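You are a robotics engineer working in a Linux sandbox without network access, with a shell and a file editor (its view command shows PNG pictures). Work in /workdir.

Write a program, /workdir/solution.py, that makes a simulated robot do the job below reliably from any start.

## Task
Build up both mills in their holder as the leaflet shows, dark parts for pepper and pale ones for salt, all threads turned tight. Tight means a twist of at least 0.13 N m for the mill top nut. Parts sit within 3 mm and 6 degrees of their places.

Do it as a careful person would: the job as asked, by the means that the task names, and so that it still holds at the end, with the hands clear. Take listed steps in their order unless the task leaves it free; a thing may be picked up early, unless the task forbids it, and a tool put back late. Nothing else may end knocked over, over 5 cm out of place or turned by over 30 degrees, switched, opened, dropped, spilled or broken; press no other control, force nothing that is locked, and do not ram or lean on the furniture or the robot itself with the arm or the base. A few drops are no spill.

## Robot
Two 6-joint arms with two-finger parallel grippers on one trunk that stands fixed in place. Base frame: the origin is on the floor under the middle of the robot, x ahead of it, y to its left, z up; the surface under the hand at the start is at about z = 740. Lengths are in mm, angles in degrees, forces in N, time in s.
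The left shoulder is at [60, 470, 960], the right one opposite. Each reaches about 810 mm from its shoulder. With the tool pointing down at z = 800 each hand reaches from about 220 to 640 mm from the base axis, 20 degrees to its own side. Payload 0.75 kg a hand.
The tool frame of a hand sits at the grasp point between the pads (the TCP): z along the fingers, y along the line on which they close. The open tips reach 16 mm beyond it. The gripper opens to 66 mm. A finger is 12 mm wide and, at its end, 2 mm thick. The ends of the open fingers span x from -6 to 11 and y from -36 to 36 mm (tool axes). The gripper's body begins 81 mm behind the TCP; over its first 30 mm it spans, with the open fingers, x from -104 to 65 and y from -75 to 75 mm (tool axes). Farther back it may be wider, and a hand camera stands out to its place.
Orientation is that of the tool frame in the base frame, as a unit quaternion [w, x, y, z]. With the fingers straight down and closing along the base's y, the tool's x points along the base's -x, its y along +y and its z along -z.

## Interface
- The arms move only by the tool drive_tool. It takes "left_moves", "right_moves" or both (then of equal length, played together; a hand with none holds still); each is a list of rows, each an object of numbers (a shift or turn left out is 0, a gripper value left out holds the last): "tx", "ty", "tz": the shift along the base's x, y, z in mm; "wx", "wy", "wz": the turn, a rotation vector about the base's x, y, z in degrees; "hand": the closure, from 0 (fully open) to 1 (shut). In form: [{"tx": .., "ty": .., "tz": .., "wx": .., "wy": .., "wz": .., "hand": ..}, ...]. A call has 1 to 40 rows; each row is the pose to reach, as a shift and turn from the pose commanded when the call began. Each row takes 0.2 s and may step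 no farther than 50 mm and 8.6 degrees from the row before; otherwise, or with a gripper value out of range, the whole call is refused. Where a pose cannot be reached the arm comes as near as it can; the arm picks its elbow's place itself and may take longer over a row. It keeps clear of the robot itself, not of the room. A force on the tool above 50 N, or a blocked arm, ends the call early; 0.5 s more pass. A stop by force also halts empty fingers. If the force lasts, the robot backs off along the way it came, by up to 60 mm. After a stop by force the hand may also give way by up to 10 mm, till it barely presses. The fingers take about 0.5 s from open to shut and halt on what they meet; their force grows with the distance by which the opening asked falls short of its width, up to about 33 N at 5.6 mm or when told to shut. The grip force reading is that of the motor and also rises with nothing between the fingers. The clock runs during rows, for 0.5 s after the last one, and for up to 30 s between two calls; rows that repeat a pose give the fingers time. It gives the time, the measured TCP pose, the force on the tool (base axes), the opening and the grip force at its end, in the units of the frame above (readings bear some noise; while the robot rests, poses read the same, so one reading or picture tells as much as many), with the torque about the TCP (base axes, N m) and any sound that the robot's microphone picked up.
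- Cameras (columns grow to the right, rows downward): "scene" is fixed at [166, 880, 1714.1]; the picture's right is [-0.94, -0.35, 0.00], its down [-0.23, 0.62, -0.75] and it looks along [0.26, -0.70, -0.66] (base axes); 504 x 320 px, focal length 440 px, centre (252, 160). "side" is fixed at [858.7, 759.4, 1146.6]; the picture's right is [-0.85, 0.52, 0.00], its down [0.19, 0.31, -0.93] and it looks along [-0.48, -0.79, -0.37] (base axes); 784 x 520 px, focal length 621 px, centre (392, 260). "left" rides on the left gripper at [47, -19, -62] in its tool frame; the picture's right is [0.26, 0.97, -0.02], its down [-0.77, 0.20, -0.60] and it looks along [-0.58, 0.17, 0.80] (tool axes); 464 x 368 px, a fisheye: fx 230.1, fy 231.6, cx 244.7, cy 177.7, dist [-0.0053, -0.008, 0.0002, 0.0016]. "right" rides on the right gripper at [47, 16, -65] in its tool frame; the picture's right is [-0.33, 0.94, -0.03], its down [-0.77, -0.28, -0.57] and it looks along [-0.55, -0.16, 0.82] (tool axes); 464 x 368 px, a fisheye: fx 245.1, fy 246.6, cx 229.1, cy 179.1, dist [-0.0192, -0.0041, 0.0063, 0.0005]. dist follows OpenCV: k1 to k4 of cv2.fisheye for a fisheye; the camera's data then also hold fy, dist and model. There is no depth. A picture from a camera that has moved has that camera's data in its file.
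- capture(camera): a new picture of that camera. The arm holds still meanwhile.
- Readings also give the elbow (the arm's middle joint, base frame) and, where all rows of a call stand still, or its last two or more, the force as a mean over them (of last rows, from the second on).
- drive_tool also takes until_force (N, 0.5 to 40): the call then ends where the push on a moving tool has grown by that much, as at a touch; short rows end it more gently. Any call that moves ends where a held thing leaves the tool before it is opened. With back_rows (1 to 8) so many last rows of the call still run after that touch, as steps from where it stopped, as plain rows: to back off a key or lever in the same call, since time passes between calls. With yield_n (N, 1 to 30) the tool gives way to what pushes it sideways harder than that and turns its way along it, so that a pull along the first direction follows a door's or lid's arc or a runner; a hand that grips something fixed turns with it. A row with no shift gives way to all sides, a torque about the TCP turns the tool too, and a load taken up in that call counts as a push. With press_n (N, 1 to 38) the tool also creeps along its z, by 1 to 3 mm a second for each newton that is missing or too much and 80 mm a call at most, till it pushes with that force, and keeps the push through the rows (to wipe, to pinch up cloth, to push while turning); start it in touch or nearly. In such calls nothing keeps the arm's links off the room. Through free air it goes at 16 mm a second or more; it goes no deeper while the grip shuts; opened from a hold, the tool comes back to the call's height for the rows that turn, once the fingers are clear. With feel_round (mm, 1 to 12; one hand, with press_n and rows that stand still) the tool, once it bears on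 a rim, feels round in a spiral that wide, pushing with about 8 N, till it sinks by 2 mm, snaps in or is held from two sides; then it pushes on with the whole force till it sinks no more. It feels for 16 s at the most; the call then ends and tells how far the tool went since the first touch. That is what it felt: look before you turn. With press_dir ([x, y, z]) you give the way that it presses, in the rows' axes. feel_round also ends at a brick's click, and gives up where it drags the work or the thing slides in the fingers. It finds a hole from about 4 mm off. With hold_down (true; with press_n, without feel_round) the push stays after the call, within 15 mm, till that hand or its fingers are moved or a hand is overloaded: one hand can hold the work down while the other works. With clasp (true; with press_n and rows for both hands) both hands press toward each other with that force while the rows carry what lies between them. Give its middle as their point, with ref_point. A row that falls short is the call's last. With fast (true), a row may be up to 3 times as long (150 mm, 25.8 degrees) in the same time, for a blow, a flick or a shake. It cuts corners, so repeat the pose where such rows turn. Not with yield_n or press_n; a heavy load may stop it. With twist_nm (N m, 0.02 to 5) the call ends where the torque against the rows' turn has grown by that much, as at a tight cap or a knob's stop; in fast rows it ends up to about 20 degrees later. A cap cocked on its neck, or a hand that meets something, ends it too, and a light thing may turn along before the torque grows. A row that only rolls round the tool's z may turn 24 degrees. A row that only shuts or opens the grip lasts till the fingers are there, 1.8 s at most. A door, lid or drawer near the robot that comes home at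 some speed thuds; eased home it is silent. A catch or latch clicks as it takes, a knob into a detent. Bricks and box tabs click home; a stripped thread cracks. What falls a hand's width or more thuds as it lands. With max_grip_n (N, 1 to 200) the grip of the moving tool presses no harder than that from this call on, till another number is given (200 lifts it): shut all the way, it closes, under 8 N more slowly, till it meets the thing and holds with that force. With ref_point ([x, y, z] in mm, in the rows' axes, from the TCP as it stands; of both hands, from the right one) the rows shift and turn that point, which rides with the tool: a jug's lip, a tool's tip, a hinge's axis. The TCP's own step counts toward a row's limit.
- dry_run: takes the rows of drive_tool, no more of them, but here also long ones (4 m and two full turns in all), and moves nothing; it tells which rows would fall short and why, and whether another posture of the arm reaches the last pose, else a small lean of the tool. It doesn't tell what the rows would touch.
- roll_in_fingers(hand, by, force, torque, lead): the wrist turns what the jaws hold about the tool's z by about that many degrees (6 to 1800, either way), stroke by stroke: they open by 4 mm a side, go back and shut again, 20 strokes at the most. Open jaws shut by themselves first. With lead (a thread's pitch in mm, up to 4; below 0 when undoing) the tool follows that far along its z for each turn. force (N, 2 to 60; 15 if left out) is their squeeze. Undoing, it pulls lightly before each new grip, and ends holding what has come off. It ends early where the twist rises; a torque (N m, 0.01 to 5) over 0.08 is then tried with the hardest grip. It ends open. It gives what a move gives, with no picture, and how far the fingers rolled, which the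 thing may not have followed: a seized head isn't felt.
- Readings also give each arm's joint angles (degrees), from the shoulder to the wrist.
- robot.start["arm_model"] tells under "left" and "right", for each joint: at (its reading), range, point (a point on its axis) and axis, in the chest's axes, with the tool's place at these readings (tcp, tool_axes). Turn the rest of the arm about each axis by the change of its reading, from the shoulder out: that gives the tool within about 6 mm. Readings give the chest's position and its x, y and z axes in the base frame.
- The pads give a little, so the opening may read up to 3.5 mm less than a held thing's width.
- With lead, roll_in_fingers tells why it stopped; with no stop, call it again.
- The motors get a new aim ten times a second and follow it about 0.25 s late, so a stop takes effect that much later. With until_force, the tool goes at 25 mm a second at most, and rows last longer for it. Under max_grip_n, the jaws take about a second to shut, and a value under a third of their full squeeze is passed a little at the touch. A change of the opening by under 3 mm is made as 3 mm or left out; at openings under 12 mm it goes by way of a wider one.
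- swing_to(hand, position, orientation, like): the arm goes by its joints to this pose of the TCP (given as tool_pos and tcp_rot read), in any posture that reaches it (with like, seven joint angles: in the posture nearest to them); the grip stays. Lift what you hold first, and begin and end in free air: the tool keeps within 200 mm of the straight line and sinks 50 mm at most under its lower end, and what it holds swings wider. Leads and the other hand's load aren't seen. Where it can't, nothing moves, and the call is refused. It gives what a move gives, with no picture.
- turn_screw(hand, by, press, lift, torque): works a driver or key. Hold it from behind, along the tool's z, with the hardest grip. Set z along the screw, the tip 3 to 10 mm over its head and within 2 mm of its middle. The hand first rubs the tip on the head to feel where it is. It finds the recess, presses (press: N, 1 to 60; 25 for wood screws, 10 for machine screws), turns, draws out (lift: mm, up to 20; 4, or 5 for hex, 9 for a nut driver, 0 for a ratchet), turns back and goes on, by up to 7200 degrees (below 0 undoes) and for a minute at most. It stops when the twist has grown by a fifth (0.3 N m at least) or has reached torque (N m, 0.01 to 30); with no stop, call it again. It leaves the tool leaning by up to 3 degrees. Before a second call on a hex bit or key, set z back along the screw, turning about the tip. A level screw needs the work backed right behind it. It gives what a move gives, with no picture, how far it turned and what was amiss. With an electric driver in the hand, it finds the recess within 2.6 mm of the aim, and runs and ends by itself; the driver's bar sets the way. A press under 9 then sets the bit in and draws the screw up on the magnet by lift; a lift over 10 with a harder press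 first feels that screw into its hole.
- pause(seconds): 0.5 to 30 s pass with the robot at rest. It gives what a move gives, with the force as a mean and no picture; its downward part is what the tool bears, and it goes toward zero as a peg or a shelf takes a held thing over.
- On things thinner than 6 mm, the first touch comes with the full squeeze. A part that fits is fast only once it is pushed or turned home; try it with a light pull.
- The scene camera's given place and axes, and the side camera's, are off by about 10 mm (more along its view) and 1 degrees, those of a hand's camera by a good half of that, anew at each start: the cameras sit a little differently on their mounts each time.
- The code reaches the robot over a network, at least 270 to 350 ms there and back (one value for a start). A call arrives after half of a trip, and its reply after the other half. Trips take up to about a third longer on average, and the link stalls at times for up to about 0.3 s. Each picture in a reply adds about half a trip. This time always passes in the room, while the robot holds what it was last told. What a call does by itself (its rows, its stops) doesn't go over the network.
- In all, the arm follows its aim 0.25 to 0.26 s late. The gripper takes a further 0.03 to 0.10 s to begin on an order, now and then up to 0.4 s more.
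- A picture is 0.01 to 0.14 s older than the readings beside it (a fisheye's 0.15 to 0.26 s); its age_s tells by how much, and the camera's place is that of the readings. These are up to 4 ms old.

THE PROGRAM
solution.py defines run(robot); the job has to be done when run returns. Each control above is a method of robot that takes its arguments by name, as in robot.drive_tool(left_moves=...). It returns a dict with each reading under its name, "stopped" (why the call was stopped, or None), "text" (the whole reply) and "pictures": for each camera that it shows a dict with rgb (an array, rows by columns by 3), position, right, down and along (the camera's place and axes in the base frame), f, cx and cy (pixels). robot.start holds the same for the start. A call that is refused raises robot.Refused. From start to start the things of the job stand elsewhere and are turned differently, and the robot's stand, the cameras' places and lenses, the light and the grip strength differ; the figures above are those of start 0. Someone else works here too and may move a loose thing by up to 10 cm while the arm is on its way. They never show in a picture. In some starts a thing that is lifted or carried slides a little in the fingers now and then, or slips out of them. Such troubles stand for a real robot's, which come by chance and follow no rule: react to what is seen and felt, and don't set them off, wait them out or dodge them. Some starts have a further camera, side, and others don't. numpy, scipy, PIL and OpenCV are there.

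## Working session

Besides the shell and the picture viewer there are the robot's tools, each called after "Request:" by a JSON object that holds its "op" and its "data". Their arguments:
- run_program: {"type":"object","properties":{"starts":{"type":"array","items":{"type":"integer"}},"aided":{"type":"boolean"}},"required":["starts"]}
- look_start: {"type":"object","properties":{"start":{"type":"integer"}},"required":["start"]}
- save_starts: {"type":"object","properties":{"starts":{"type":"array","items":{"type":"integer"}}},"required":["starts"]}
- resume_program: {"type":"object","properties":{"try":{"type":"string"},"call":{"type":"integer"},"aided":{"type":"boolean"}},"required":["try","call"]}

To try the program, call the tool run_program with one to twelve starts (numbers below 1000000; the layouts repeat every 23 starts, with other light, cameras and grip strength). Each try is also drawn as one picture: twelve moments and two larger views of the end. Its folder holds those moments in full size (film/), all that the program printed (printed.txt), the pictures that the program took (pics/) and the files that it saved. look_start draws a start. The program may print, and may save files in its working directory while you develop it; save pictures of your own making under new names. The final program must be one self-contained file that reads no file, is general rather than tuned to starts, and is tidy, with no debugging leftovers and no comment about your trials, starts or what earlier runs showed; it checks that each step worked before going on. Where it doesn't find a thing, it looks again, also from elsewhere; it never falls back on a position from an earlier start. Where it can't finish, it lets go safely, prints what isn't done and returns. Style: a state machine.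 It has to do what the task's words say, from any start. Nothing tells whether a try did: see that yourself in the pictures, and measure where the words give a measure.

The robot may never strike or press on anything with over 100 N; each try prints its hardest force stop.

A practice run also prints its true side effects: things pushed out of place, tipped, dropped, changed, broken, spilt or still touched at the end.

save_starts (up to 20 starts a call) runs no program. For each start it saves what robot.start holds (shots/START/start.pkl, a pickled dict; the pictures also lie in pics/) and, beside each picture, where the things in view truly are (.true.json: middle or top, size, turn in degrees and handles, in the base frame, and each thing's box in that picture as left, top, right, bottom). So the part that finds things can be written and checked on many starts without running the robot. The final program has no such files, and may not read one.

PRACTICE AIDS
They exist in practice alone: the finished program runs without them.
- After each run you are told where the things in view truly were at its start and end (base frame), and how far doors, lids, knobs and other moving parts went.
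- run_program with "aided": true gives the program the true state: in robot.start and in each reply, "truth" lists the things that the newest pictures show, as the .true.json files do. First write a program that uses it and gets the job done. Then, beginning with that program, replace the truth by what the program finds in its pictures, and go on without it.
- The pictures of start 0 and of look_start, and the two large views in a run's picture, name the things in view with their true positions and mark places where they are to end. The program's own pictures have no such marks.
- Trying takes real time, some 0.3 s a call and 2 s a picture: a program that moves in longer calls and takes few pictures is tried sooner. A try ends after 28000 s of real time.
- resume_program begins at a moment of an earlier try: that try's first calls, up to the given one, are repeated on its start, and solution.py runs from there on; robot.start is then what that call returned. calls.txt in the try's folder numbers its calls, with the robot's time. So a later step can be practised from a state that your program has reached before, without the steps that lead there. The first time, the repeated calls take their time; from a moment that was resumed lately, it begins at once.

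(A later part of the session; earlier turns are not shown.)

```bash
cd /workdir && cat src/d_shapes.py src/e_find.py
```

```text
# ------------------------------------------------------------------ shapes

class Turned:
    """A solid of revolution, from its half section: (radius, height) up the outside, then down the bore."""

    def __init__(self, *section):
        self.section = np.array(section, float)
        self.radius, self.height = self.section.max(0)
        self.section[:, 1] -= self.height / 2
        self.sides = np.roll(self.section, -1, 0) - self.section
        self.normals = unit(self.sides)[:, ::-1] * [1, -1]
        self.sharp = (self.normals * np.roll(self.normals, 1, 0)).sum(1) < 0.8
        solid = np.zeros((int(self.height * 8), int(self.radius * 8)), np.uint8)
        cv2.fillPoly(solid, [np.int32(np.array(section) * 8)], 1)
        self.solid = cv2.erode(solid, np.ones((4, 4)))
        i, share = spread_over(np.ceil(norm(self.sides) / 3).astype(int) * (self.normals[:, 0] > -0.1))
        at = self.section[i] + share[:, None] * self.sides[i]
        i, share = spread_over(np.ceil(at[:, 0] * 1.5).astype(int))
        self.skin = heading(360 * share) * at[i, :1] + Z * at[i, 1:]

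    def depth(self, axis):
        """How far it reaches below its middle when its axis points this way."""
        return (self.section @ [norm(axis[:2]), -axis[2]]).max()

    def contour(self, eye, spacing):
        """Points and tangents of the outline and rims that show from the eye, all in the solid's frame."""
        toward, far = bearing(eye), np.hypot(eye[0], eye[1]) + 1e-6
        (r, z), (nr, nz) = self.section.T, self.normals.T
        count = np.ceil(2 * np.pi * r / spacing).astype(int)
        i, share = spread_over(count)
        facing = [nr[k] * (far * np.cos(2 * np.pi * share) - r[i]) + nz[k] * (eye[2] - z[i]) > 0 for k in (i, i - 1)]
        shows = np.where(self.sharp[i], facing[0] | facing[1], facing[0] != facing[1])
        i, out = i[shows], heading(toward + 360 * share[shows])
        points, tangents = [out * r[i, None] + Z * z[i, None]], [out[:, [1, 0, 2]] * [-1, 1, 0]]
        graze = (r - nz * (eye[2] - z) / (nr + 1e-9)) / far
        i, share = spread_over(np.round(norm(self.sides) / spacing).astype(int) * ((abs(graze) < 1) & (nr > 0)))
        at = self.section[i] + share[:, None] * self.sides[i]
        for way in (-1, 1):
            out = heading(toward + way * np.degrees(np.arccos(graze[i])))
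            points.append(out * at[:, :1] + Z * at[:, 1:])
            tangents.append(unit(out * self.sides[i, :1] + Z * self.sides[i, 1:]))
        points, tangents = np.concatenate(points), np.concatenate(tangents)
        shows = ~self.hides(points, eye)
        return points[shows], tangents[shows]

    def hides(self, points, eye):
        way = unit(eye - points)
        reach = np.hypot(self.radius, self.height / 2)
        nearest = -(points * way).sum(1)
        along = np.linspace(np.maximum(nearest - reach, 1), np.maximum(nearest + reach, 1), 24, axis=1)
        ray = points[:, None] + way[:, None] * along[..., None]
        return sample(self.solid, 8 * np.stack([norm(ray[..., :2]), ray[..., 2] + self.height / 2], -1)).any(1)


def spread_over(counts):
    """For so many even samples on each item: the item's number and the share of the way along it."""
    item = np.repeat(np.arange(len(counts)), counts)
    return item, (np.arange(len(item)) - (np.cumsum(counts) - counts)[item] + 0.5) / counts[item]


def along_lines(starts, ends, spacing):
    """Points and tangents on straight edges."""
    i, share = spread_over(np.ceil(norm(ends - starts) / spacing).astype(int))
    return starts[i] + share[:, None] * (ends - starts)[i], unit(ends - starts)[i]


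class Keyed(Turned):
    """A turned solid that is six-sided between two heights: a shaft's foot, or the socket for it."""

    def __init__(self, corner, low, high, *section):
        super().__init__(*section)
        self.corner, self.high = corner, high - self.height / 2
        ring = corner * heading(np.arange(30, 360, 60)) + (low - self.height / 2) * Z
        self.lines = np.r_[ring, ring], np.r_[np.roll(ring, 1, 0), ring + (high - low) * Z]

    def contour(self, eye, spacing):
        points, tangents = super().contour(eye, spacing)
        keep = (norm(points[:, :2]) > self.corner) | (points[:, 2] > self.high + 0.1)
        flats = np.array(along_lines(*self.lines, spacing))
        return np.concatenate([(points[keep], tangents[keep]), flats[:, ~self.hides(flats[0], eye)]], 1)


class HolderShape:
    """The plate with its two cups; the frame's origin is under the plate."""
    radius, height = 111, 28.6
    CUP = Keyed(11.1, 7.1, 7.1, (30.5, 0), (30.5, 14.5), (26.9, 14.5), (25.1, 12.9), (25.1, 7.1), (0, 7.1), (0, 0))
    CUPS = {"pepper": np.array([-52.3, 5.5, 21.35]), "salt": np.array([52.3, 5.5, 21.35])}
    PLATE = np.array([(100, 47.6, 12), (-100, 47.6, 12), (-100, -47.6, 12), (100, -47.6, 12)])

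    def __init__(self):
        self.skin = np.concatenate([self.rim(3)[0]] + [cup + self.CUP.skin for cup in self.CUPS.values()])

    def rim(self, spacing):
        return along_lines(self.PLATE, np.roll(self.PLATE, 1, 0), spacing)

    def contour(self, eye, spacing):
        pieces = [self.rim(spacing)]
        for cup in self.CUPS.values():
            points, tangents = self.CUP.contour(eye - cup, spacing)
            pieces.append((points + cup, tangents))
        points, tangents = np.concatenate(pieces, 1)
        shows = ~self.hides(points, eye)
        return points[shows], tangents[shows]

    def hides(self, points, eye):
        return np.any([self.CUP.hides(points - cup, eye - cup) for cup in self.CUPS.values()], 0)


SHAPES = {
    "holder": HolderShape(),
    "cup": HolderShape.CUP,
    "shaft": Keyed(10.5, 0, 6.8, (0, 0), (9.3, 0), (9.3, 6.8), (12.2, 6.8), (5.8, 20.6), (2.6, 20.6),
                   (2.6, 150.9), (0, 150.9)),
    "ring": Turned((16.5, 0), (16.5, 13), (16, 15.2), (8.8, 15.2), (14.2, 0)),
    "spring": Turned((5.5, 0), (5.5, 26.5), (4, 26.5), (4, 0)),
    "body": Turned((23.7, 0), (23.9, 22), (21, 45), (21, 60), (23.8, 85), (23.4, 100),
                   (19.5, 100), (19.2, 94), (14.1, 94), (14.1, 20), (17.3, 16), (17.9, 0)),
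    "guide": Turned((17.8, 0.3), (17.8, 4.7), (8.2, 4.7), (8.2, 14), (7.4, 16.2), (3.1, 16.2), (3.1, 1.6), (4.6, 0)),
    "head": Turned((22.8, 0), (23.4, 7), (23.4, 16), (23, 22), (20.4, 29.2), (3.3, 34.3), (3.3, 18), (9, 13), (9.3, 0)),
    "nut": Turned((6.5, 0), (11.9, 5), (11.9, 12.5), (9.5, 16.7), (7.2, 17.6), (0, 17.6), (0, 10), (2.5, 10),
                  (2.5, 1.5), (4, 0)),
    "post": Turned((0, 0), (6, 0), (6, 230), (0, 230)),
}
DRUMS = {"shaft": [(12, 22), (2.5, 150.9)], "guide": [(17.8, 4.7), (8.2, 16.2)]}


def outside(excess):
    """Distance from a box, given how far a point lies beyond each pair of its faces."""
    return norm(np.maximum(excess, 0)) + np.minimum(excess.max(-1), 0)


class Thing:
    """Something that was seen: its middle, its axes and how well the pictures bear it out."""

    def __init__(self, kind, middle, axes, scale):
        self.kind, self.shape, self.scale = kind, SHAPES[kind], scale
        self.middle, self.axes = np.array(middle, float), axes
        self.shade, self.margin = None, 0.0
        self.buried = 13 if kind == "shaft" else -np.inf

    @property
    def axis(self):
        return self.axes[:, 2]

    @property
    def tilt(self):
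        return angle(self.axis, Z)

    @property
    def floor(self):
        return self.middle[2] - self.scale * self.shape.depth(self.axis)

    def at(self, height):
        """The point of its axis that lies so far over its base."""
        return self.world((height - self.shape.height / 2) * Z)

    def distance(self, points):
        """How far points are from its outside; below zero within."""
        local = self.local(points)
        if self.kind == "holder":
            parts = [outside(abs(local - 6 * Z) - [100, 47.6, 6.5])]
            drums = [(local - cup + 7.25 * Z, 30.5, 14.5) for cup in self.shape.CUPS.values()]
        else:
            parts, local = [], local + self.shape.height / 2 * Z
            drums = [(local, *drum) for drum in DRUMS.get(self.kind, [(self.shape.radius, self.shape.height)])]
        parts += [outside(np.stack([norm(p[..., :2]) - r, abs(p[..., 2] - h / 2) - h / 2], -1)) for p, r, h in drums]
        return self.scale * np.min(parts, 0)

    def moved(self, point, axes):
        """A copy, taken from the frame with this pose into the frame around it."""
        other = copy.copy(self)
        other.middle, other.axes = point + axes @ self.middle, axes @ self.axes
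        return other

    def local(self, points):
        return (points - self.middle) @ self.axes / self.scale

    def world(self, points):
        return self.middle + self.scale * points @ self.axes.T

    def colour(self, views):
        """The median colour of its skin in the views, against the table's wood; of a shaft, that of its cone."""
        skin = self.shape.skin
        if self.kind == "shaft":
            skin = skin[(abs(skin[:, 2] + 57) < 4) & (norm(skin[:, :2]) > 4)]
        seen = [np.zeros((1, 3))]
        for view in views:
            points = self.world(skin[~self.shape.hides(skin, self.local(view.eye))])
            seen.append(view.colours(view.project(points[view.sees(points)])))
        return np.median(np.concatenate(seen), 0)

    def edges(self, view, spacing, others=()):
        """Its edges in a view: points, pixels, normals, and how the edges shift as the points move."""
        points, tangents = self.shape.contour(self.local(view.eye), spacing * norm(view.eye - self.middle) / 240)
        points, tangents = self.world(points), tangents @ self.axes.T
        shows = view.sees(points) & (self.local(points)[:, 2] > self.buried - self.shape.height / 2)
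        for other in others:
            shows &= ~other.shape.hides(other.local(points), other.local(view.eye))
        points, tangents = points[shows], tangents[shows]
        across = unit(np.cross(points - view.eye, tangents))
        uv, ahead, aside = view.project(np.stack([points, points + 0.1 * tangents, points + 0.1 * across]))
        normal = unit(ahead - uv)[:, ::-1] * [1, -1]
        return points, uv, normal, across * 10 * ((aside - uv) * normal).sum(1)[:, None]


def edge_peaks(view, uv, normal, reach):
    """Edges on either side of expected ones: their offsets in pixels and their weights from 0 to 1."""
    steps = np.arange(-reach - 1, reach + 2)
    across, along = view.edge_strength(uv[:, None] + steps[:, None] * normal[:, None], normal[:, None])
    before, here, after = across[:, :-2], across[:, 1:-1], across[:, 2:]
    offset = steps[1:-1] + np.clip(0.5 * (after - before) / np.maximum(2 * here - before - after, 1e-3), -0.5, 0.5)
    strength = np.maximum(here - 1.5 * along[:, 1:-1], 0) ** 2 * (here > before) * (here >= after)
    return offset, strength / (strength + 9)


def fit(thing, views, shift=10.0, tilt=10.0, stretch=0.0, spin=0.0, blurs=(4, 2, 1, 0.6), others=(), pivot=None):
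    """Move the thing till its edges lie on those in the views.

    shift (mm, along its own axes), tilt and spin (degrees) and stretch tell how far it may be off;
    pivot is the height on its axis that it tilts about.
    """
    spread = np.r_[np.ones(3) * shift, np.radians([tilt, tilt, spin]), stretch] + 1e-6
    total = np.zeros(7)
    pivot = thing.shape.height / 2 if pivot is None else pivot
    for blur in blurs:
        rows, peaks = [], []
        for view in views:
            points, uv, normal, gain = thing.edges(view, max(2, blur), others)
            arm = points - thing.at(pivot)
            rows.append(np.c_[gain @ thing.axes, np.cross(arm, gain) @ thing.axes, (arm * gain).sum(1)])
            peaks.append(edge_peaks(view, uv, normal, max(5, int(2.5 * blur + 1))))
        slope, (offset, weight) = np.concatenate(rows), np.concatenate(peaks, 1)
        change = np.zeros(7)
        for _ in range(8):
            near = weight * np.exp(-0.5 * ((offset - (slope @ change)[:, None]) / blur) ** 2)
            share = near / (near.sum(1, keepdims=True) + 0.3) / blur ** 2 / 6
            information = slope.T * share.sum(1) @ slope + np.diag(spread ** -2.0)
            change = np.linalg.solve(information, slope.T @ (share * offset).sum(1) - total / spread ** 2)
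        total += change
        place = thing.at(pivot) + thing.axes @ change[:3]
        thing.axes = thing.axes @ turn(np.degrees(change[3:6]))
        thing.middle = thing.middle + place - thing.at(pivot)
        thing.scale *= 1 + change[6]
    thing.margin = (near.sum() - weight.mean(1).sum() * 2.5 * blur) / (len(near) + 10)
    return thing


# ---------------------------------------------------------- finding things

class EdgeVolume:
    """The views' edges averaged on a stack of levels: only at its true height does an edge stay sharp."""
    PITCH, RISE, LEVELS = 1.5, 3.0, 44

    def __init__(self, views, table):
        self.table, self.points = table, floor_grid(table, self.PITCH)
        size = self.points.shape[1::-1]
        total = np.zeros((self.LEVELS,) + size[::-1] + (4,), np.float32)
        for view in views:
            high = view.eye[2] - table
            half = int(1.4 * high / self.PITCH)
            rays = np.dstack([*np.indices((2 * half + 1,) * 2) - half, np.full((2 * half + 1,) * 2, -high / self.PITCH)])
            uv = view.project(view.eye + rays)
            flat = sample(view.tones(), uv)
            slope = cv2.Scharr(flat, -1, 0, 1, scale=1 / 32) + 1j * cv2.Scharr(flat, -1, 1, 0, scale=1 / 32)
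            edge = -(slope ** 2).mean(2) / ((abs(slope) ** 2).mean(2) + 25)
            upright = (edge * np.exp(-2j * np.radians(bearing(rays)))).real
            weight = sample(view.clear, uv) * np.clip(-5 * unit(rays)[..., 2] - 2.9, 0, 1)
            layers = np.float32(np.dstack([edge.real, edge.imag, upright, np.ones_like(upright)]) * weight[..., None])
            x, y, _ = (view.eye - self.points[0, 0]) / self.PITCH
            for level in range(min(self.LEVELS, int(0.7 * high / self.RISE))):
                k = 1 - level * self.RISE / high
                total[level] += cv2.warpAffine(layers, np.array([[k, 0, y - k * half], [0, k, x - k * half]]), size)
        total[..., :3] /= total[..., 3:] + 1
        self.level_edges = np.ascontiguousarray(np.moveaxis(total[..., :2], -1, 1))
        self.upright_edges = cv2.GaussianBlur(np.sort(total[12:, ..., 2], 0)[:20].mean(0), (0, 0), 1.2)

    def peaks(self, score, most):
        peak = score == cv2.dilate(score, np.ones((13, 13)))
        return np.argwhere(peak)[np.argsort(-score[peak])[:most]]

    def rods(self, most):
        return [self.points[i, j] for i, j in self.peaks(self.upright_edges, most)]

    def search(self, shape, scale, poses, most):
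        """The likeliest (middle, axes) of a shape that may lie in any of these (height, axes)."""
        rows, columns = self.points.shape[:2]
        best, which = np.zeros((rows, columns), np.float32), np.zeros((rows, columns), int)
        for number, (height, axes) in enumerate(poses):
            points, tangents = np.concatenate([shape.contour((300 * Z + 110 * heading(a)) @ axes, 4 + shape.radius / 2)
                                               for a in (0, 120, 240)], 1) @ axes.T
            cells = np.round((scale * points + height * Z) / [self.PITCH, self.PITCH, self.RISE]).astype(int)
            score = np.zeros_like(best)
            for (i, j, level), way in zip(cells, (tangents[:, 0] + 1j * tangents[:, 1]) ** 2 / len(cells)):
                cos, sin = self.level_edges[np.clip(level, 0, self.LEVELS - 1), :,
                                            max(i, 0):rows + min(i, 0), max(j, 0):columns + min(j, 0)]
                score[max(-i, 0):rows - max(i, 0), max(-j, 0):columns - max(j, 0)] += cv2.addWeighted(
                    cos, way.real, sin, way.imag, 0)
            which[score > best] = number
            best = np.maximum(best, score)
        return [(self.points[i, j] + poses[which[i, j]][0] * Z, poses[which[i, j]][1]) for i, j in self.peaks(best, most)]


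def nearest_views(views, point, most=8):
    return sorted((view for view in views if view.sees(point) and norm(view.eye - point) < 480),
                  key=lambda view: norm(view.eye - point))[:most]


def find_holder(volume, views):
    """The holder, from a pair of its cups; its size gives the size of all parts."""
    cups = [middle for middle, _ in volume.search(HolderShape.CUP, 1.01, [(21.5, np.eye(3))], 5)]
    found = []
    for pepper, salt in itertools.permutations(cups, 2):
        scale, axes = norm(salt - pepper) / 104.6, turn(bearing(salt - pepper) * Z)
        holder = Thing("holder", (pepper + salt) / 2 - axes @ [0, 5.5, 21.5], axes, scale)
        near = nearest_views(views, holder.middle, 14)
        if 0.9 < scale < 1.12 and near:
            found.append(fit(holder, near, 3, 0, stretch=0.02, spin=2))
    return max((holder for holder in found if holder.margin > 0.15), key=lambda holder: holder.margin, default=None)


# The edge margin that a well seen part of each kind has.
TYPICAL = {"shaft": 0.28, "ring": 0.33, "spring": 0.22, "body": 0.24, "guide": 0.3, "head": 0.42, "nut": 0.36}


def judge(thing, views, table):
    """How sure a fitted part is, about 1 at best; it also gets its shade."""
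    light, warm, green = thing.colour(views)
    if thing.kind in SHADED:
        thing.shade = "salt" if light > {"ring": -0.06, "head": -0.38}.get(thing.kind, -0.3) else "pepper"
    sure = thing.margin / TYPICAL[thing.kind] * min(1, 0.4 + 0.15 * len(views))
    if (warm + green > -0.04) != (thing.kind == "guide") and thing.kind not in ("body", "head"):
        sure *= 0.4
    if thing.kind == "shaft":
        longer = thing.moved(45 * thing.axis, np.eye(3))
        longer.buried = 112
        sure -= 2 * max(0, fit(longer, views, 0, 0, blurs=(0.6,)).margin)
    afloat = max(0, abs(thing.floor - table - 4) - (12 if thing.tilt > 40 else 6.5))
    return sure - 0.1 * afloat - 0.004 * max(0, thing.middle[0] - 720) - 0.1 * (thing.tilt > 40)


def candidates(volume, views, kind, scale, fallen):
    """Fitted guesses at parts of one kind, standing or else lying any way."""
    shape = SHAPES[kind]
    ways = [np.eye(3)]
    if fallen:
        tilts = {"shaft": [94], "body": [72, 90, 108], "guide": [20, 128], "head": [20, 90, 165]}.get(kind, [20, 90])
        ways = [turn(tilt * heading(a)) for tilt in tilts for a in np.arange(0, 360, min(30, 500 / shape.height))]
        ways.append(turn(180 * X))
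    if kind == "shaft" and not fallen:
        guesses = [(foot + (base + 75.5) * scale * Z, ways[0]) for foot in volume.rods(12) for base in (0, 7.7)]
    else:
        poses = [(scale * shape.depth(axes[:, 2]) + base, axes) for axes in ways for base in (0, 4, 8)]
        guesses = volume.search(shape, scale, poses, 25 if shape.radius < 12 else 12)
    if fallen:
        guesses += [(middle, axes @ turn(180 * X)) for middle, axes in guesses]
    for middle, axes in guesses:
        near = nearest_views(views, middle)
        if len(near) > 1:
            tilt = 12 if fallen or kind in ("ring", "guide", "head") else 3
            thing = fit(Thing(kind, middle, axes, scale), near, 4, tilt, blurs=(3, 2, 1.4, 1, 0.6))
            if thing.tilt < min(20, 140 / shape.radius):
                thing = fit(Thing(kind, thing.middle, np.eye(3), scale), near, 2, 0, blurs=(1, 0.6))
            yield judge(thing, near, volume.table), thing


def overlap(a, b):
    return min(a.distance(b.world(b.shape.skin)).min(), a.distance(b.middle)) < -4


def find_parts(volume, views, wanted, known):
    """The parts (kind, shade) that are wanted, as far as they are seen beside the known things."""
    pool, doubtful = [], wanted
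    for fallen in (False, True):
        for kind in {kind for kind, _ in doubtful}:
            pool += candidates(volume, views, kind, known[0].scale, fallen)
        found, missing, doubtful = [], list(wanted), list(wanted)
        for sure, thing in sorted(pool, key=lambda entry: -entry[0]):
            name = thing.kind, thing.shade
            if sure > 0.3 and name in missing and not any(overlap(other, thing) for other in known + found):
                thing.sure = sure
                found.append(thing)
                missing.remove(name)
                if sure > 0.6:
                    doubtful.remove(name)
    return found


def find_boards(views, table):
    """Points of the table that something greyer than wood covers."""
    points = floor_grid(table + 4, 8)
    red = np.ma.array([view.colours(view.project(points)) @ [0, 0.5, -1] for view in views],
                      mask=[~view.sees(points) | (norm(points - view.eye) > 480) for view in views])
    red = np.ma.median(red, 0).filled(0)
    board, wood = np.percentile(red[:65, 20:-15], [5, 60])
    return points[cv2.morphologyEx(np.uint8(red < 0.6 * board + 0.4 * wood), cv2.MORPH_OPEN, np.ones((3, 3))) > 0]


def best_fit(guesses, views, *spread, **options):
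    return max((fit(copy.copy(guess), views, *spread, **options) for guess in guesses), key=lambda thing: thing.margin)
```

```bash
cd /workdir && cat src/a_geometry.py src/b_view.py src/c_calibrate.py; cat tools/dev.py tools/mk.py tools/log.sh
```

```text
import copy
import itertools

import cv2
import numpy as np
from scipy.spatial.transform import Rotation

X, Y, Z = np.eye(3)
STEPS = ("shaft", "ring", "spring", "body", "guide", "head", "nut")
SHADED = ("shaft", "ring", "body", "head")
MILLS = ("pepper", "salt")
TABLE = 740.0  # nominal height; the true one is measured


# ---------------------------------------------------------------- geometry

def norm(v):
    return np.linalg.norm(v, axis=-1)


def unit(v):
    return v / (norm(v)[..., None] + 1e-12)


def turn(vector):
    """Rotation matrix of a rotation vector in degrees."""
    return cv2.Rodrigues(np.radians(np.asarray(vector, float)))[0]


def turn_vector(matrix):
    return np.degrees(Rotation.from_matrix(matrix).as_rotvec())


def angle(a, b):
    return np.degrees(np.arccos(np.clip(unit(a) @ unit(b), -1, 1)))


def turn_onto(a, b):
    """The smallest rotation that takes direction a to direction b."""
    axis = np.cross(a, b)
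    return turn(angle(a, b) * (unit(axis) if norm(axis) > 1e-8 else X))


def wrap(degrees, period=360):
    return (degrees + period / 2) % period - period / 2


def bearing(v):
    return np.degrees(np.arctan2(v[..., 1], v[..., 0]))


def heading(degrees):
    a = np.radians(degrees)
    return np.stack([np.cos(a), np.sin(a), 0 * a], -1)


def attitude(azimuth, pitch, roll=0):
    """Tool axes: fingers down, then pitched toward the azimuth, then rolled."""
    return turn(azimuth * Z) @ turn((180 - pitch) * Y) @ turn(roll * Z)


def sample(image, uv):
    """Bilinear lookup of an array of pixel positions, however it is shaped."""
    flat = np.ascontiguousarray(uv, np.float32).reshape(-1, 2)
    rows = np.pad(flat, ((0, 256 - len(flat) % 256), (0, 0))).reshape(-1, 256, 2)
    out = cv2.remap(image, rows, None, cv2.INTER_LINEAR)
    return out.reshape((-1,) + image.shape[2:])[:len(flat)].reshape(uv.shape[:-1] + image.shape[2:])


# -------------------------------------------------------------- kinematics

class Chain:
    """One arm's six joints, with the errors of their readings and of the camera's mount."""
    UPPER, FORE, HAND, BEND = 305.85, 300.0, 200.0, 11.225
    LOW = np.array([-170, -100, 20, -168, 14, -168])
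    HIGH = np.array([170, 66, 172, 168, 120, 168])

    def __init__(self, side):
        self.side = side
        self.sign = 1 if side == "right" else -1
        self.shoulder = np.array([60, -470 * self.sign, 960.0])
        self.errors = np.zeros(15)

    def forward(self, q):
        """The tool's pose as the robot reads it."""
        base = turn(self.sign * q[0] * Z)
        fore = base @ turn((q[1] + q[2]) * Y)
        axes = fore @ turn(self.sign * q[3] * Z) @ turn(q[4] * Y) @ turn(self.sign * q[5] * Z)
        upper = base @ turn((q[1] + self.BEND) * Y)
        return self.shoulder + self.UPPER * upper[:, 2] + self.FORE * fore[:, 2] + self.HAND * axes[:, 2], axes

    def inverse(self, point, axes):
        """Joint angles for a pose as the robot reads it; out of reach, the elbow is straight."""
        wrist = point - self.HAND * axes[:, 2] - self.shoulder
        elbow = np.arccos(min(1, (wrist @ wrist - self.UPPER ** 2 - self.FORE ** 2) / (2 * self.UPPER * self.FORE)))
        lean = (np.arctan2(norm(wrist[:2]), wrist[2])
                - np.arctan2(self.FORE * np.sin(elbow), self.UPPER + self.FORE * np.cos(elbow)))
        q1, q2 = np.degrees(lean) - self.BEND, np.degrees(elbow) + self.BEND
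        m = (turn(bearing(wrist) * Z) @ turn((q1 + q2) * Y)).T @ axes
        return np.array([self.sign * bearing(wrist), q1, q2, self.sign * bearing(m[:, 2]),
                         angle(m[2], Z), self.sign * bearing(m[2] * [-1, 1, 1])])

    def pose(self, q):
        """Where the tool truly is at these readings."""
        point, axes = self.forward(q + self.errors[:6])
        return point + self.errors[6:9], axes

    def solve(self, point, axes):
        """The readings at which the tool truly has this pose."""
        return self.inverse(point - self.errors[6:9], axes) - self.errors[:6]

    def slack(self, q):
        """Degrees left to the nearest joint limit or singular posture."""
        return min((q - self.LOW).min(), (self.HIGH - q).min())

    def within_reach(self, point, axes, reach=598):
        """Joint angles for a pose, drawn in toward the shoulder if the arm is too short for it."""
        wrist = point - self.HAND * axes[:, 2] - self.shoulder
        spare = np.sqrt(max(reach ** 2 - wrist[2] ** 2, 1e4)) - norm(wrist[:2])
        return self.solve(point + min(spare, 0) * heading(bearing(wrist)), axes)

    def between(self, start, end, step, degrees):
        """Joint angles from start (left out) to end, with the tool's steps kept this small."""
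        poses = [self.forward(q) for q in np.linspace(start, end, 7)]
        need = max(max(norm(a[0] - b[0]) / step, norm(turn_vector(a[1] @ b[1].T)) / degrees)
                   for a, b in zip(poses, poses[1:]))
        count = int(max(6 * need, abs(end - start).max() / 12)) + 1
        return list(np.linspace(start, end, count + 1)[1:])


# ---------------------------------------------------------------- pictures

# Corners of a finger in the tool frame: x, inner and outer y (from the pad), z.
FINGER = np.array([(-1, 0, 5, 15.5), (7, 0, 5, 15.5), (24, 8, 18, -42), (-21, 5, 24, -50),
                   (29, 8, 26, -48), (31, 6, 19, -58), (23, 3, 21, -80), (-14, 5, 20, -80)])


class View:
    """A fisheye picture, with its camera's pose."""

    def __init__(self, picture, chain, mount, gap):
        self.rgb = np.asarray(picture["rgb"], np.uint8)
        self.focal = np.array([picture["f"], picture["fy"]])
        self.middle = np.array([picture["cx"], picture["cy"]]) - 0.5
        self.lens = np.r_[np.asarray(picture["dist"])[::-1], 1]
        self.chain, self.mount, self.gap = chain, mount, gap
        axes = camera_axes(picture) @ mount[1].T
        self.q = chain.inverse(picture["position"] - axes @ mount[0], axes)
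        self.place()
        self.clear = self.clear_pixels()
        self.wood = np.zeros(3)
        self.wood = self.wood_colour()
        dx, dy = (cv2.Scharr(self.tones(), -1, i, 1 - i, scale=1 / 32) for i in (1, 0))
        self.tensor = np.stack([(dx * dx).mean(2), (dx * dy).mean(2), (dy * dy).mean(2)], -1)

    def tones(self):
        return cv2.GaussianBlur(np.sqrt(self.rgb + np.float32(20)) * 20, (0, 0), 0.6)

    def place(self):
        """Take up the arm's present calibration."""
        self.tool, self.tool_axes = self.chain.pose(self.q)
        self.eye = self.tool + self.tool_axes @ (self.mount[0] + self.chain.errors[12:])
        self.axes = self.tool_axes @ turn(self.chain.errors[9:12]) @ self.mount[1]

    def from_tool(self):
        """The same view, placed in the tool frame."""
        view = copy.copy(self)
        view.eye, view.axes = (self.eye - self.tool) @ self.tool_axes, self.tool_axes.T @ self.axes
        return view

    def past(self, held):
        """The same view, without the pixels of a part (in the tool frame) that the hand holds."""
        view = copy.copy(self)
        outline = cv2.convexHull(self.from_tool().project(held.world(held.shape.skin * 1.1)).astype(np.int32))
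        view.clear = cv2.fillPoly(self.clear.copy(), [outline], 0)
        return view

    def project(self, points):
        local = (points - self.eye) @ self.axes
        off = np.hypot(local[..., 0], local[..., 1]) + 1e-9
        theta = np.minimum(np.arctan2(off, local[..., 2]), 1.6)
        return self.middle + self.focal * local[..., :2] * (theta * np.polyval(self.lens, theta ** 2) / off)[..., None]

    def clear_pixels(self):
        """Mask of the pixels that the lens covers and the fingers don't."""
        mask = np.zeros(self.rgb.shape[:2], np.uint8)
        cv2.circle(mask, tuple(self.middle.round().astype(int)), int(self.focal[0] * 1.01), 1, -1)
        for side, piece in itertools.product((-1, 1), (FINGER[:4], FINGER[2:])):
            corners = np.array([(x, side * (self.gap / 2 + y), z) for x, *faces, z in piece for y in faces])
            local = (self.tool + corners @ self.tool_axes.T - self.eye) @ self.axes
            toward = turn_onto(Z, unit(unit(local).mean(0)))
            flat = local @ toward
            hull = cv2.convexHull((flat[:, :2] / np.maximum(flat[:, 2:], 0.1)).astype(np.float32), returnPoints=False)
            ring = local[hull[:, 0]]
            outline = np.linspace(ring, np.roll(ring, -1, 0), 8, axis=1).reshape(-1, 3)
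            cv2.fillPoly(mask, [self.project(self.eye + outline @ self.axes.T).round().astype(np.int32)], 0)
        return cv2.erode(mask, np.ones((7, 7)), borderValue=0)

    def colours(self, uv):
        """Lightness, warmth and greenness at these pixels, each against the table's wood."""
        r, g, b = np.moveaxis(np.log(sample(cv2.blur(self.rgb, (2, 2)), uv + 0.5) + np.float32(12)), -1, 0)
        return np.stack([(r + g + b) / 3, r - b, g - (r + b) / 2], -1) - self.wood

    def wood_colour(self):
        points = floor_grid(TABLE, 10)[2:52, 6:-8]
        points = points[self.sees(points)]
        if len(points) < 20:
            return np.array([5.2, 0.4, 0])
        seen = self.colours(self.project(points))
        seen = seen[seen[:, 0] >= np.percentile(seen[:, 0], 80) - 0.4]
        return np.median(seen[seen[:, 1] >= np.percentile(seen[:, 1], 90) - 0.15], 0)

    def sees(self, points):
        return sample(self.clear, self.project(points)) > 0

    def edge_strength(self, uv, normal):
        """Contrast across the normal, less the contrast along the edge."""
        xx, xy, yy = np.moveaxis(sample(self.tensor, uv), -1, 0)
        nx, ny = normal[..., 0], normal[..., 1]
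        across = np.maximum(xx * nx * nx + 2 * xy * nx * ny + yy * ny * ny, 0)
        return np.sqrt(across), np.sqrt(np.maximum(xx + yy - across, 0))


def camera_axes(picture):
    u, _, v = np.linalg.svd(np.array([picture["right"], picture["down"], picture["along"]], float).T)
    return u @ v


def read_pose(reply, side):
    w, x, y, z = reply[side + "_tcp_rot"]
    return np.array(reply[side + "_tool_pos"], float), Rotation.from_quat([x, y, z, w]).as_matrix()


def read_mount(reply, picture, side):
    point, axes = read_pose(reply, side)
    return (picture["position"] - point) @ axes, axes.T @ camera_axes(picture)


# -------------------------------------------------------- self-calibration

def floor_grid(height, pitch):
    """Points over the work area at one height, rows along x and columns along y."""
    x, y = np.arange(180, 860, pitch), np.arange(-660, 600, pitch)
    return np.stack(np.broadcast_arrays(x[:, None], y, height), -1)


def table_features(view, table):
    """Features of the picture laid flat on the table: places, rays in the camera's axes, descriptors."""
    points = floor_grid(table, 1.25)
    uv = view.project(points)
    mask = sample(view.clear, uv) * (norm(points - view.eye) < 2 * (view.eye[2] - table)).astype(np.float32)
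    grey = sample(np.log(view.rgb @ np.float32([0.2, 0.35, 0.45]) + 10), uv)
    grey -= cv2.GaussianBlur(grey * mask, (0, 0), 10) / (cv2.GaussianBlur(mask, (0, 0), 10) + 1e-4)
    grey = np.uint8(np.clip(128 + 33 * np.arcsinh(grey / 0.03) * mask, 0, 255))
    sift = cv2.SIFT_create(1200, contrastThreshold=0.02, edgeThreshold=8, enable_precise_upscale=True)
    found = sift.detect(grey, cv2.erode(np.uint8(mask), np.ones((9, 9))))
    found, descriptors = sift.compute(grey, [cv2.KeyPoint(*k.pt, k.size, 0, 0, k.octave)
                                             for k in {k.pt: k for k in found}.values() if k.size < 10])
    if len(found) < 2:
        return None
    places = points[0, 0] + 1.25 * np.array([(k.pt[1], k.pt[0], 0) for k in found])
    return places, unit(places - view.eye) @ view.axes, descriptors


def match_features(features):
    pairs, rays = [], []
    for (i, a), (j, b) in itertools.combinations([f for f in enumerate(features) if f[1]], 2):
        distance = (a[2] ** 2).sum(1)[:, None] + (b[2] ** 2).sum(1) - 2 * a[2] @ b[2].T
        best, (first, second) = distance.argmin(1), np.partition(distance, 1, axis=1)[:, :2].T
        good = ((first < 0.5 * second) & (first < 5e4) & (distance.argmin(0)[best] == np.arange(len(best)))
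                & (norm(a[0] - b[0][best]) < 130))
        if good.sum() >= 8:
            pairs += [(i, j)] * good.sum()
            rays.append(np.stack([a[1][good], b[1][best[good]]], 1))
    return np.array(pairs), np.concatenate(rays or [np.zeros((0, 2, 3))])


def calibrate(chains, views, table):
    """Find the joints' and cameras' errors and the table's height from points seen in several views.

    Returns the height and how many matches agree with the result.
    """
    pairs, rays = match_features([table_features(view, table) for view in views])
    if len(pairs) < 200:
        return table, 0
    spread = np.r_[np.tile([1, 1, 1, 2, 2, 3, 6, 6, 6, 0.5, 0.5, 0.5, 6, 6, 6], 2), 1e4]

    def misfit(x):
        """For each match, in pixels: how far its rays miss each other, and the table."""
        chains[0].errors, chains[1].errors = x[:15], x[15:30]
        for view in views:
            view.place()
        eyes = np.array([view.eye for view in views])[pairs]
        a, b = np.einsum("nkij,nkj->kni", np.array([view.axes for view in views])[pairs], rays)
        base = eyes[:, 1] - eyes[:, 0]
        miss = (np.cross(a, b) * base).sum(1) / np.hypot(norm(np.cross(a, base)), norm(np.cross(b, base)))
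        landed = eyes[:, 0] + a * ((x[30] - eyes[:, 0, 2]) / a[:, 2])[:, None]
        rise = (unit(landed - eyes[:, 1]) * unit(np.cross(np.cross(b, base), b))).sum(1)
        return 240 * np.stack([miss, 0.7 * rise])

    x = np.r_[chains[0].errors, chains[1].errors, table]
    for scale in (30, 12, 5, 2, 1, 0.6, 0.5):
        now = misfit(x)
        slope = np.stack([(misfit(x + step) - now) * 100 for step in np.eye(31) / 100], -1)
        flat, change = slope.reshape(-1, 31), np.zeros(31)
        for _ in range(8):
            weight = np.cumprod(1 / (1 + ((now + slope @ change) / (2 * scale)) ** 2) ** 2, 0).ravel() / scale ** 2 / 10
            change = -np.linalg.solve(flat.T * weight @ flat + np.diag(spread ** -2.0),
                                      flat.T @ (weight * now.ravel()) + x / spread ** 2)
        x = x + change
    return x[30], int((abs(misfit(x)) < 1).all(0).sum())


# ======================= development layer (not part of the final program)
import pickle, io, base64, time, traceback
np.set_printoptions(precision=1,suppress=True,linewidth=200)
G=globals()
class P(pickle.Pickler):
    def persistent_id(s,o):
        if type(o).__name__ in('Rec','Replay'): return 'robot'
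        if isinstance(o,type) and o.__name__ in('Job','Arm','Chain','Thing','Grip','View','Trouble'): return 'c'+o.__name__
        if isinstance(o,list) and o and type(o[0]).__name__=='View': return 'views'
        for k,v in SHAPES.items():
            if o is v: return 's'+k
def dumps(o): b=io.BytesIO(); P(b).dump(o); return b.getvalue()
def loads(b,robot):
    class U(pickle.Unpickler):
        def persistent_load(s,k): return robot if k=='robot' else [] if k=='views' else G[k[1:]] if k[0]=='c' else SHAPES[k[1:]]
    return U(io.BytesIO(b)).load()
def refresh(job,start):
    class R: pass
    R.start=start; new=Job(R)
    for a,b in zip([job]+job.arms,[new]+new.arms):
        for k in list(a.__dict__):
            if hasattr(type(a),k): del a.__dict__[k]
        for k,v in b.__dict__.items(): a.__dict__.setdefault(k,v)
    return job
def say(*a): print(*a,file=open('dev.txt','a'))
class Rec:
    def __init__(s,robot,n): s.r=robot; s.start=robot.start; s.Refused=robot.Refused; s.n=n; s.truth=[]; s.keep('start',{},robot.start)
    def keep(s,name,kw,r):
        r=dict(r)
        if r.get('pictures'): r['pictures']={k:{**p,'rgb':cv2.imencode('.jpg',np.asarray(p['rgb'],np.uint8),[1,96,cv2.IMWRITE_JPEG_SAMPLING_FACTOR,cv2.IMWRITE_JPEG_SAMPLING_FACTOR_444])[1]} for k,p in r['pictures'].items()}; s.truth=r.get('truth') or []
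        pickle.dump((s.n,name,kw,r),open('calls.pkl','ab'))
    def __getattr__(s,name):
        def call(**kw):
            s.n+=1; r=getattr(s.r,name)(**kw); s.keep(name,kw,r)
            if r.get('stopped') or name=='roll_in_fingers': say('   !',s.n,name,{k:v for k,v in kw.items() if 'moves' not in k},r.get('stopped'),'|',r['text'].split('time_s')[0][:300].replace('\n',' '))
            return r
        return call
def true_of(robot,th):
    T=[t for t in robot.truth if (th.kind if th.kind!='shaft' else 'grinder shaft') in t['name']]
    if not T: return ''
    t=min(T,key=lambda t:norm(t['centre']-th.middle)); return f"true-fit {t['centre']-th.middle} tilt {t.get('tilt')}"+(f" dyaw {wrap(t['yaw']-bearing(th.axes[:,0]),60):.0f}" if th.kind in('shaft','holder') else '')
def hook(robot,job):
    adv=Arm.advance; nud=Arm.drive; S={}
    def advance(s,local,goal,way,stops,*a,**k):
        S['t']=(local,goal); S['o']=[]; r=adv(s,local,goal,way,stops,*a,**k); say('   adv',robot.n,r,*S['o']); S.clear(); return r
    def feel(s,local,goal,*a):
        S["t"]=(local,goal); S["o"]=[]; fee(s,local,goal,*a); say("   feel",robot.n,*S["o"]); S.clear()
    fee=Arm.feel_in; Arm.feel_in=feel
    def drive(s,v,*a,**k):
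        nud(s,v,*a,**k)
        if S: S['o'].append('(%.1f %.1f %.1f)'%tuple(s.where(S['t'][0])-S['t'][1]))
    Arm.advance=advance; Arm.drive=drive
    import inspect
    for name in('fit','best_fit'):
        def wrapper(th,views,*a,f=G[name],**k):
            t0=th if isinstance(th,Thing) else th[0]; m=t0.middle.copy(); r=f(th,views,*a,**k); who=inspect.currentframe().f_back
            if 'self' in who.f_locals:
                held=norm(r.middle)<300; w=r.moved(*job.arm.pose) if held else r
                say('   fit',robot.n,who.f_code.co_name,r.kind,r.at(job.grip.height) if held else r.middle,'moved',r.at(job.grip.height)-job.gripped.at(job.grip.height) if held else r.middle-m,'tilt %.1f m %.2f'%(w.tilt,r.margin),true_of(robot,w))
            return r
        G[name]=wrapper
def run(robot):
    robot=Rec(robot,RESUME[0] if RESUME else 0); t0=time.time()
    if RESUME:
        job=loads(base64.b64decode(RESUME[2]),robot); state=getattr(job,RESUME[1])
        for a in job.arms:
            if a.side+'_tool_pos' in robot.start: a.note(robot.start)
    else: job=Job(robot); state=job.start
    if PATCH: pickle.dump((robot.n,state.__name__,dumps(job)),open('states.pkl','ab'))
    hook(robot,job); exec(PATCH,{**G,'job':job,'robot':robot}); count=0; seen={}
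    try:
      while state:
        pickle.dump((robot.n,state.__name__,dumps(job)),open('states.pkl','ab')); name=state.__name__; done=sum(len(s[1:]) for s in job.stacks.values()); count+=1; seen[name]=seen.get(name,0)+1; times=seen[name]
        say(robot.n,'%.0fs'%(time.time()-t0),name,done,*((job.arm.side,job.mill,job.part.kind,job.part.shade,job.part.middle,'pitch',job.grip.pitch,'h',job.grip.height,'aside'*bool(job.spot)) if name=='pick' else ('gap',job.arm.gap) if name in('aim','put_aside') else ()))
        if eval(STOP): break
        state=job.step(state) if hasattr(job,'step') else state()
    except Exception: say(traceback.format_exc()); print('crash',traceback.format_exc()[-300:])
# mk.py [-r try call [-n state]] [-s stop expression] [-p patch code] [-f]: builds solution.py with the development layer
import argparse
from rp import *
ap=argparse.ArgumentParser(); ap.add_argument('-r',nargs=2); ap.add_argument('-n'); ap.add_argument('-s',default='count>400'); ap.add_argument('-p',default=''); a=ap.parse_args()
R=None
if a.r:
    n=int(a.r[1]); job,state=job_at(a.r[0],n); assert job.robot.n==n; R=(n,a.n or state.__name__,base64.b64encode(dumps(job)).decode()); print('resume',R[:2])
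src=''.join(open(f).read() for f in sorted(glob.glob('/workdir/src/*.py')))+open('/workdir/tools/dev.py').read()+f'RESUME={R!r}\nSTOP={a.s!r}\nPATCH={a.p!r}\n'
compile(src,'s','exec'); open('/workdir/solution.py','w').write(src)
#!/bin/bash
# log.sh [run pattern]: the development log of the last matching run, condensed
cat $(ls -d /workdir/runs/*$1 | tail -1)/dev.txt | tr -s ' ' | sed 's/\[ /[/g; s/ \]/]/g' | cut -c1-330
```

```bash
cd /workdir && bash tools/log.sh | tail -90
```

```text
645 0s choose 12
645 0s pick 12 right salt nut None [430.4 -248.3 748.4] pitch 0 h 10 
 fit 652 pick nut [429.3 -248.7 747.2] moved [-1. -0.4 -1.2] tilt 0.4 m 0.35 true-fit [4.7 2.7 1.8] tilt 0
 adv 657 True (-0.0 0.8 25.3) (-1.7 -1.9 12.9) (0.3 -0.1 7.1) (0.6 0.0 3.8) (0.3 -0.3 -0.5)
 fit 660 measure_held nut [0.4 0.3 11.7] moved [-0. 0.3 0.3] tilt 0.7 m 0.54 true-fit [3.7 3.6 2.1] tilt 0
 fit 660 measure_held nut [0.3 0.3 11.8] moved [-0.1 0.3 0.4] tilt 1.5 m 0.54 true-fit [3.7 3.6 2.2] tilt 0
660 16s aim 12 gap 23.3
 fit 666 measure_held nut [0.2 0.7 11.9] moved [-0.2 0.7 0.4] tilt 1.9 m 0.41 true-fit [3.3 3.1 0.5] tilt 4
 fit 666 measure_held nut [-0.1 0.6 12.] moved [-0.5 0.6 0.6] tilt 4.7 m 0.48 true-fit [3.7 3.1 0.6] tilt 4
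 fit 666 measure_mill body [348. -67.7 806.3] moved [1.2 0.2 0.1] tilt 0.4 m 0.28 true-fit [1. 2.7 -0.3] tilt 0
 fit 666 measure_rod shaft [346.9 -67.6 825.5] moved [-0.8 0. -0.] tilt 0.3 m 0.21 true-fit [2.1 3.6 -0.5] tilt 0 dyaw 1
666 31s thread 12
 adv 676 True (-1.2 -1.7 8.6) (-1.0 -1.0 7.3) (0.7 1.0 5.4) (-0.2 -0.1 3.5) (-0.5 -0.4 2.2) (-0.1 -0.1 1.5) (0.2 0.4 -2.3) (-0.3 0.2 -3.9) (0.0 -0.0 -5.4)
676 45s screw 12
677 62s tighten 12
707 186s regrip 12
 adv 711 True (-1.4 -0.8 -3.5) (-1.9 -1.4 -1.9)
712 195s screw 12
713 212s tighten 12
743 368s regrip 12
 adv 747 True (-0.4 -0.7 -1.7) (-0.7 -1.2 -2.1)
748 378s screw 12
749 398s tighten 12
779 539s regrip 12
 adv 783 True (-0.4 -1.0 -1.7) (-0.9 -0.7 -1.7)
784 549s screw 12
785 565s tighten 12
815 729s regrip 12
 adv 819 True (-2.0 -0.5 -1.7) (-1.1 -1.0 -1.9)
820 740s screw 12
821 756s tighten 12
851 918s regrip 12
 adv 855 True (-0.1 -0.5 -1.7) (-0.5 -1.1 -1.7)
856 929s screw 12
 ! 857 drive_tool {'twist_nm': 0.17} stopped in row 11 (right hand): the torque grew by the amount asked; the commanded pose is now the measured one | 
857 944s tighten 12
878 1067s check 12
 fit 882 measure_mill body [342.6 -65.9 806.5] moved [-5.4 1.8 0.2] tilt 0.4 m 0.12 true-fit [5.4 1.9 -0.5] tilt 0
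 fit 882 check nut [343.9 -65.5 903.] moved [-3.5 1.9 -0.5] tilt 1.7 m 0.39 true-fit [4.1 2.5 0.] tilt 0
 fit 882 check nut [344.7 -65.6 901.5] moved [-2.7 1.7 -6.] tilt 4.5 m 0.43 true-fit [3.3 2.6 1.5] tilt 0
882 1071s choose 13
882 1071s pick 13 left pepper nut None [561.6 234.1 747.1] pitch 0 h 10 
 fit 889 pick nut [561.3 234.7 746.3] moved [-0.3 0.7 -0.8] tilt 0.5 m 0.35 true-fit [2.7 2.3 2.7] tilt 0
 adv 894 True (1.5 -1.8 24.8) (-1.7 -0.1 11.4) (0.8 -0.9 6.5) (-0.1 0.4 3.5) (-1.6 1.3 -2.1)
 fit 897 measure_held nut [0.8 -0. 9.3] moved [-0.1 -0. -0.7] tilt 1.2 m 0.40 true-fit [2.4 2.8 1.9] tilt 0
 fit 897 measure_held nut [0.8 0. 9.1] moved [-0.1 0. -0.9] tilt 2.7 m 0.43 true-fit [2.5 2.8 1.7] tilt 0
897 1089s aim 13 gap 23.5
 fit 901 measure_held nut [0.8 -0. 9.3] moved [-0.2 -0. -0.6] tilt 0.4 m 0.48 true-fit [2.9 2. 0.3] tilt 1
 fit 901 measure_held nut [0.7 -0. 9.3] moved [-0.2 -0. -0.6] tilt 1.1 m 0.50 true-fit [2.9 1.9 0.3] tilt 1
 fit 901 measure_mill body [348.9 41.2 805.6] moved [-0.2 -1.3 0.] tilt 0.7 m 0.02 true-fit [25.1 1.8 0.4] tilt 0
 fit 901 measure_rod shaft [348. 43.2 824.8] moved [-1.6 1. -0.] tilt 0.7 m 0.10 true-fit [26. -0.2 0.2] tilt 0 dyaw -11
Traceback (most recent call last):
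 File "solution.py", line 1553, in run
 state=job.step(state) if hasattr(job,'step') else state()
 ~~~~~^^
 File "solution.py", line 1357, in aim
 self.measure_rod(views)
 ~~~~~~~~~~~~~~~~^^^^^^^
 File "solution.py", line 1376, in measure_rod
 raise Trouble("the shaft isn't where it was")
<run_path>.Trouble: the shaft isn't where it was
```

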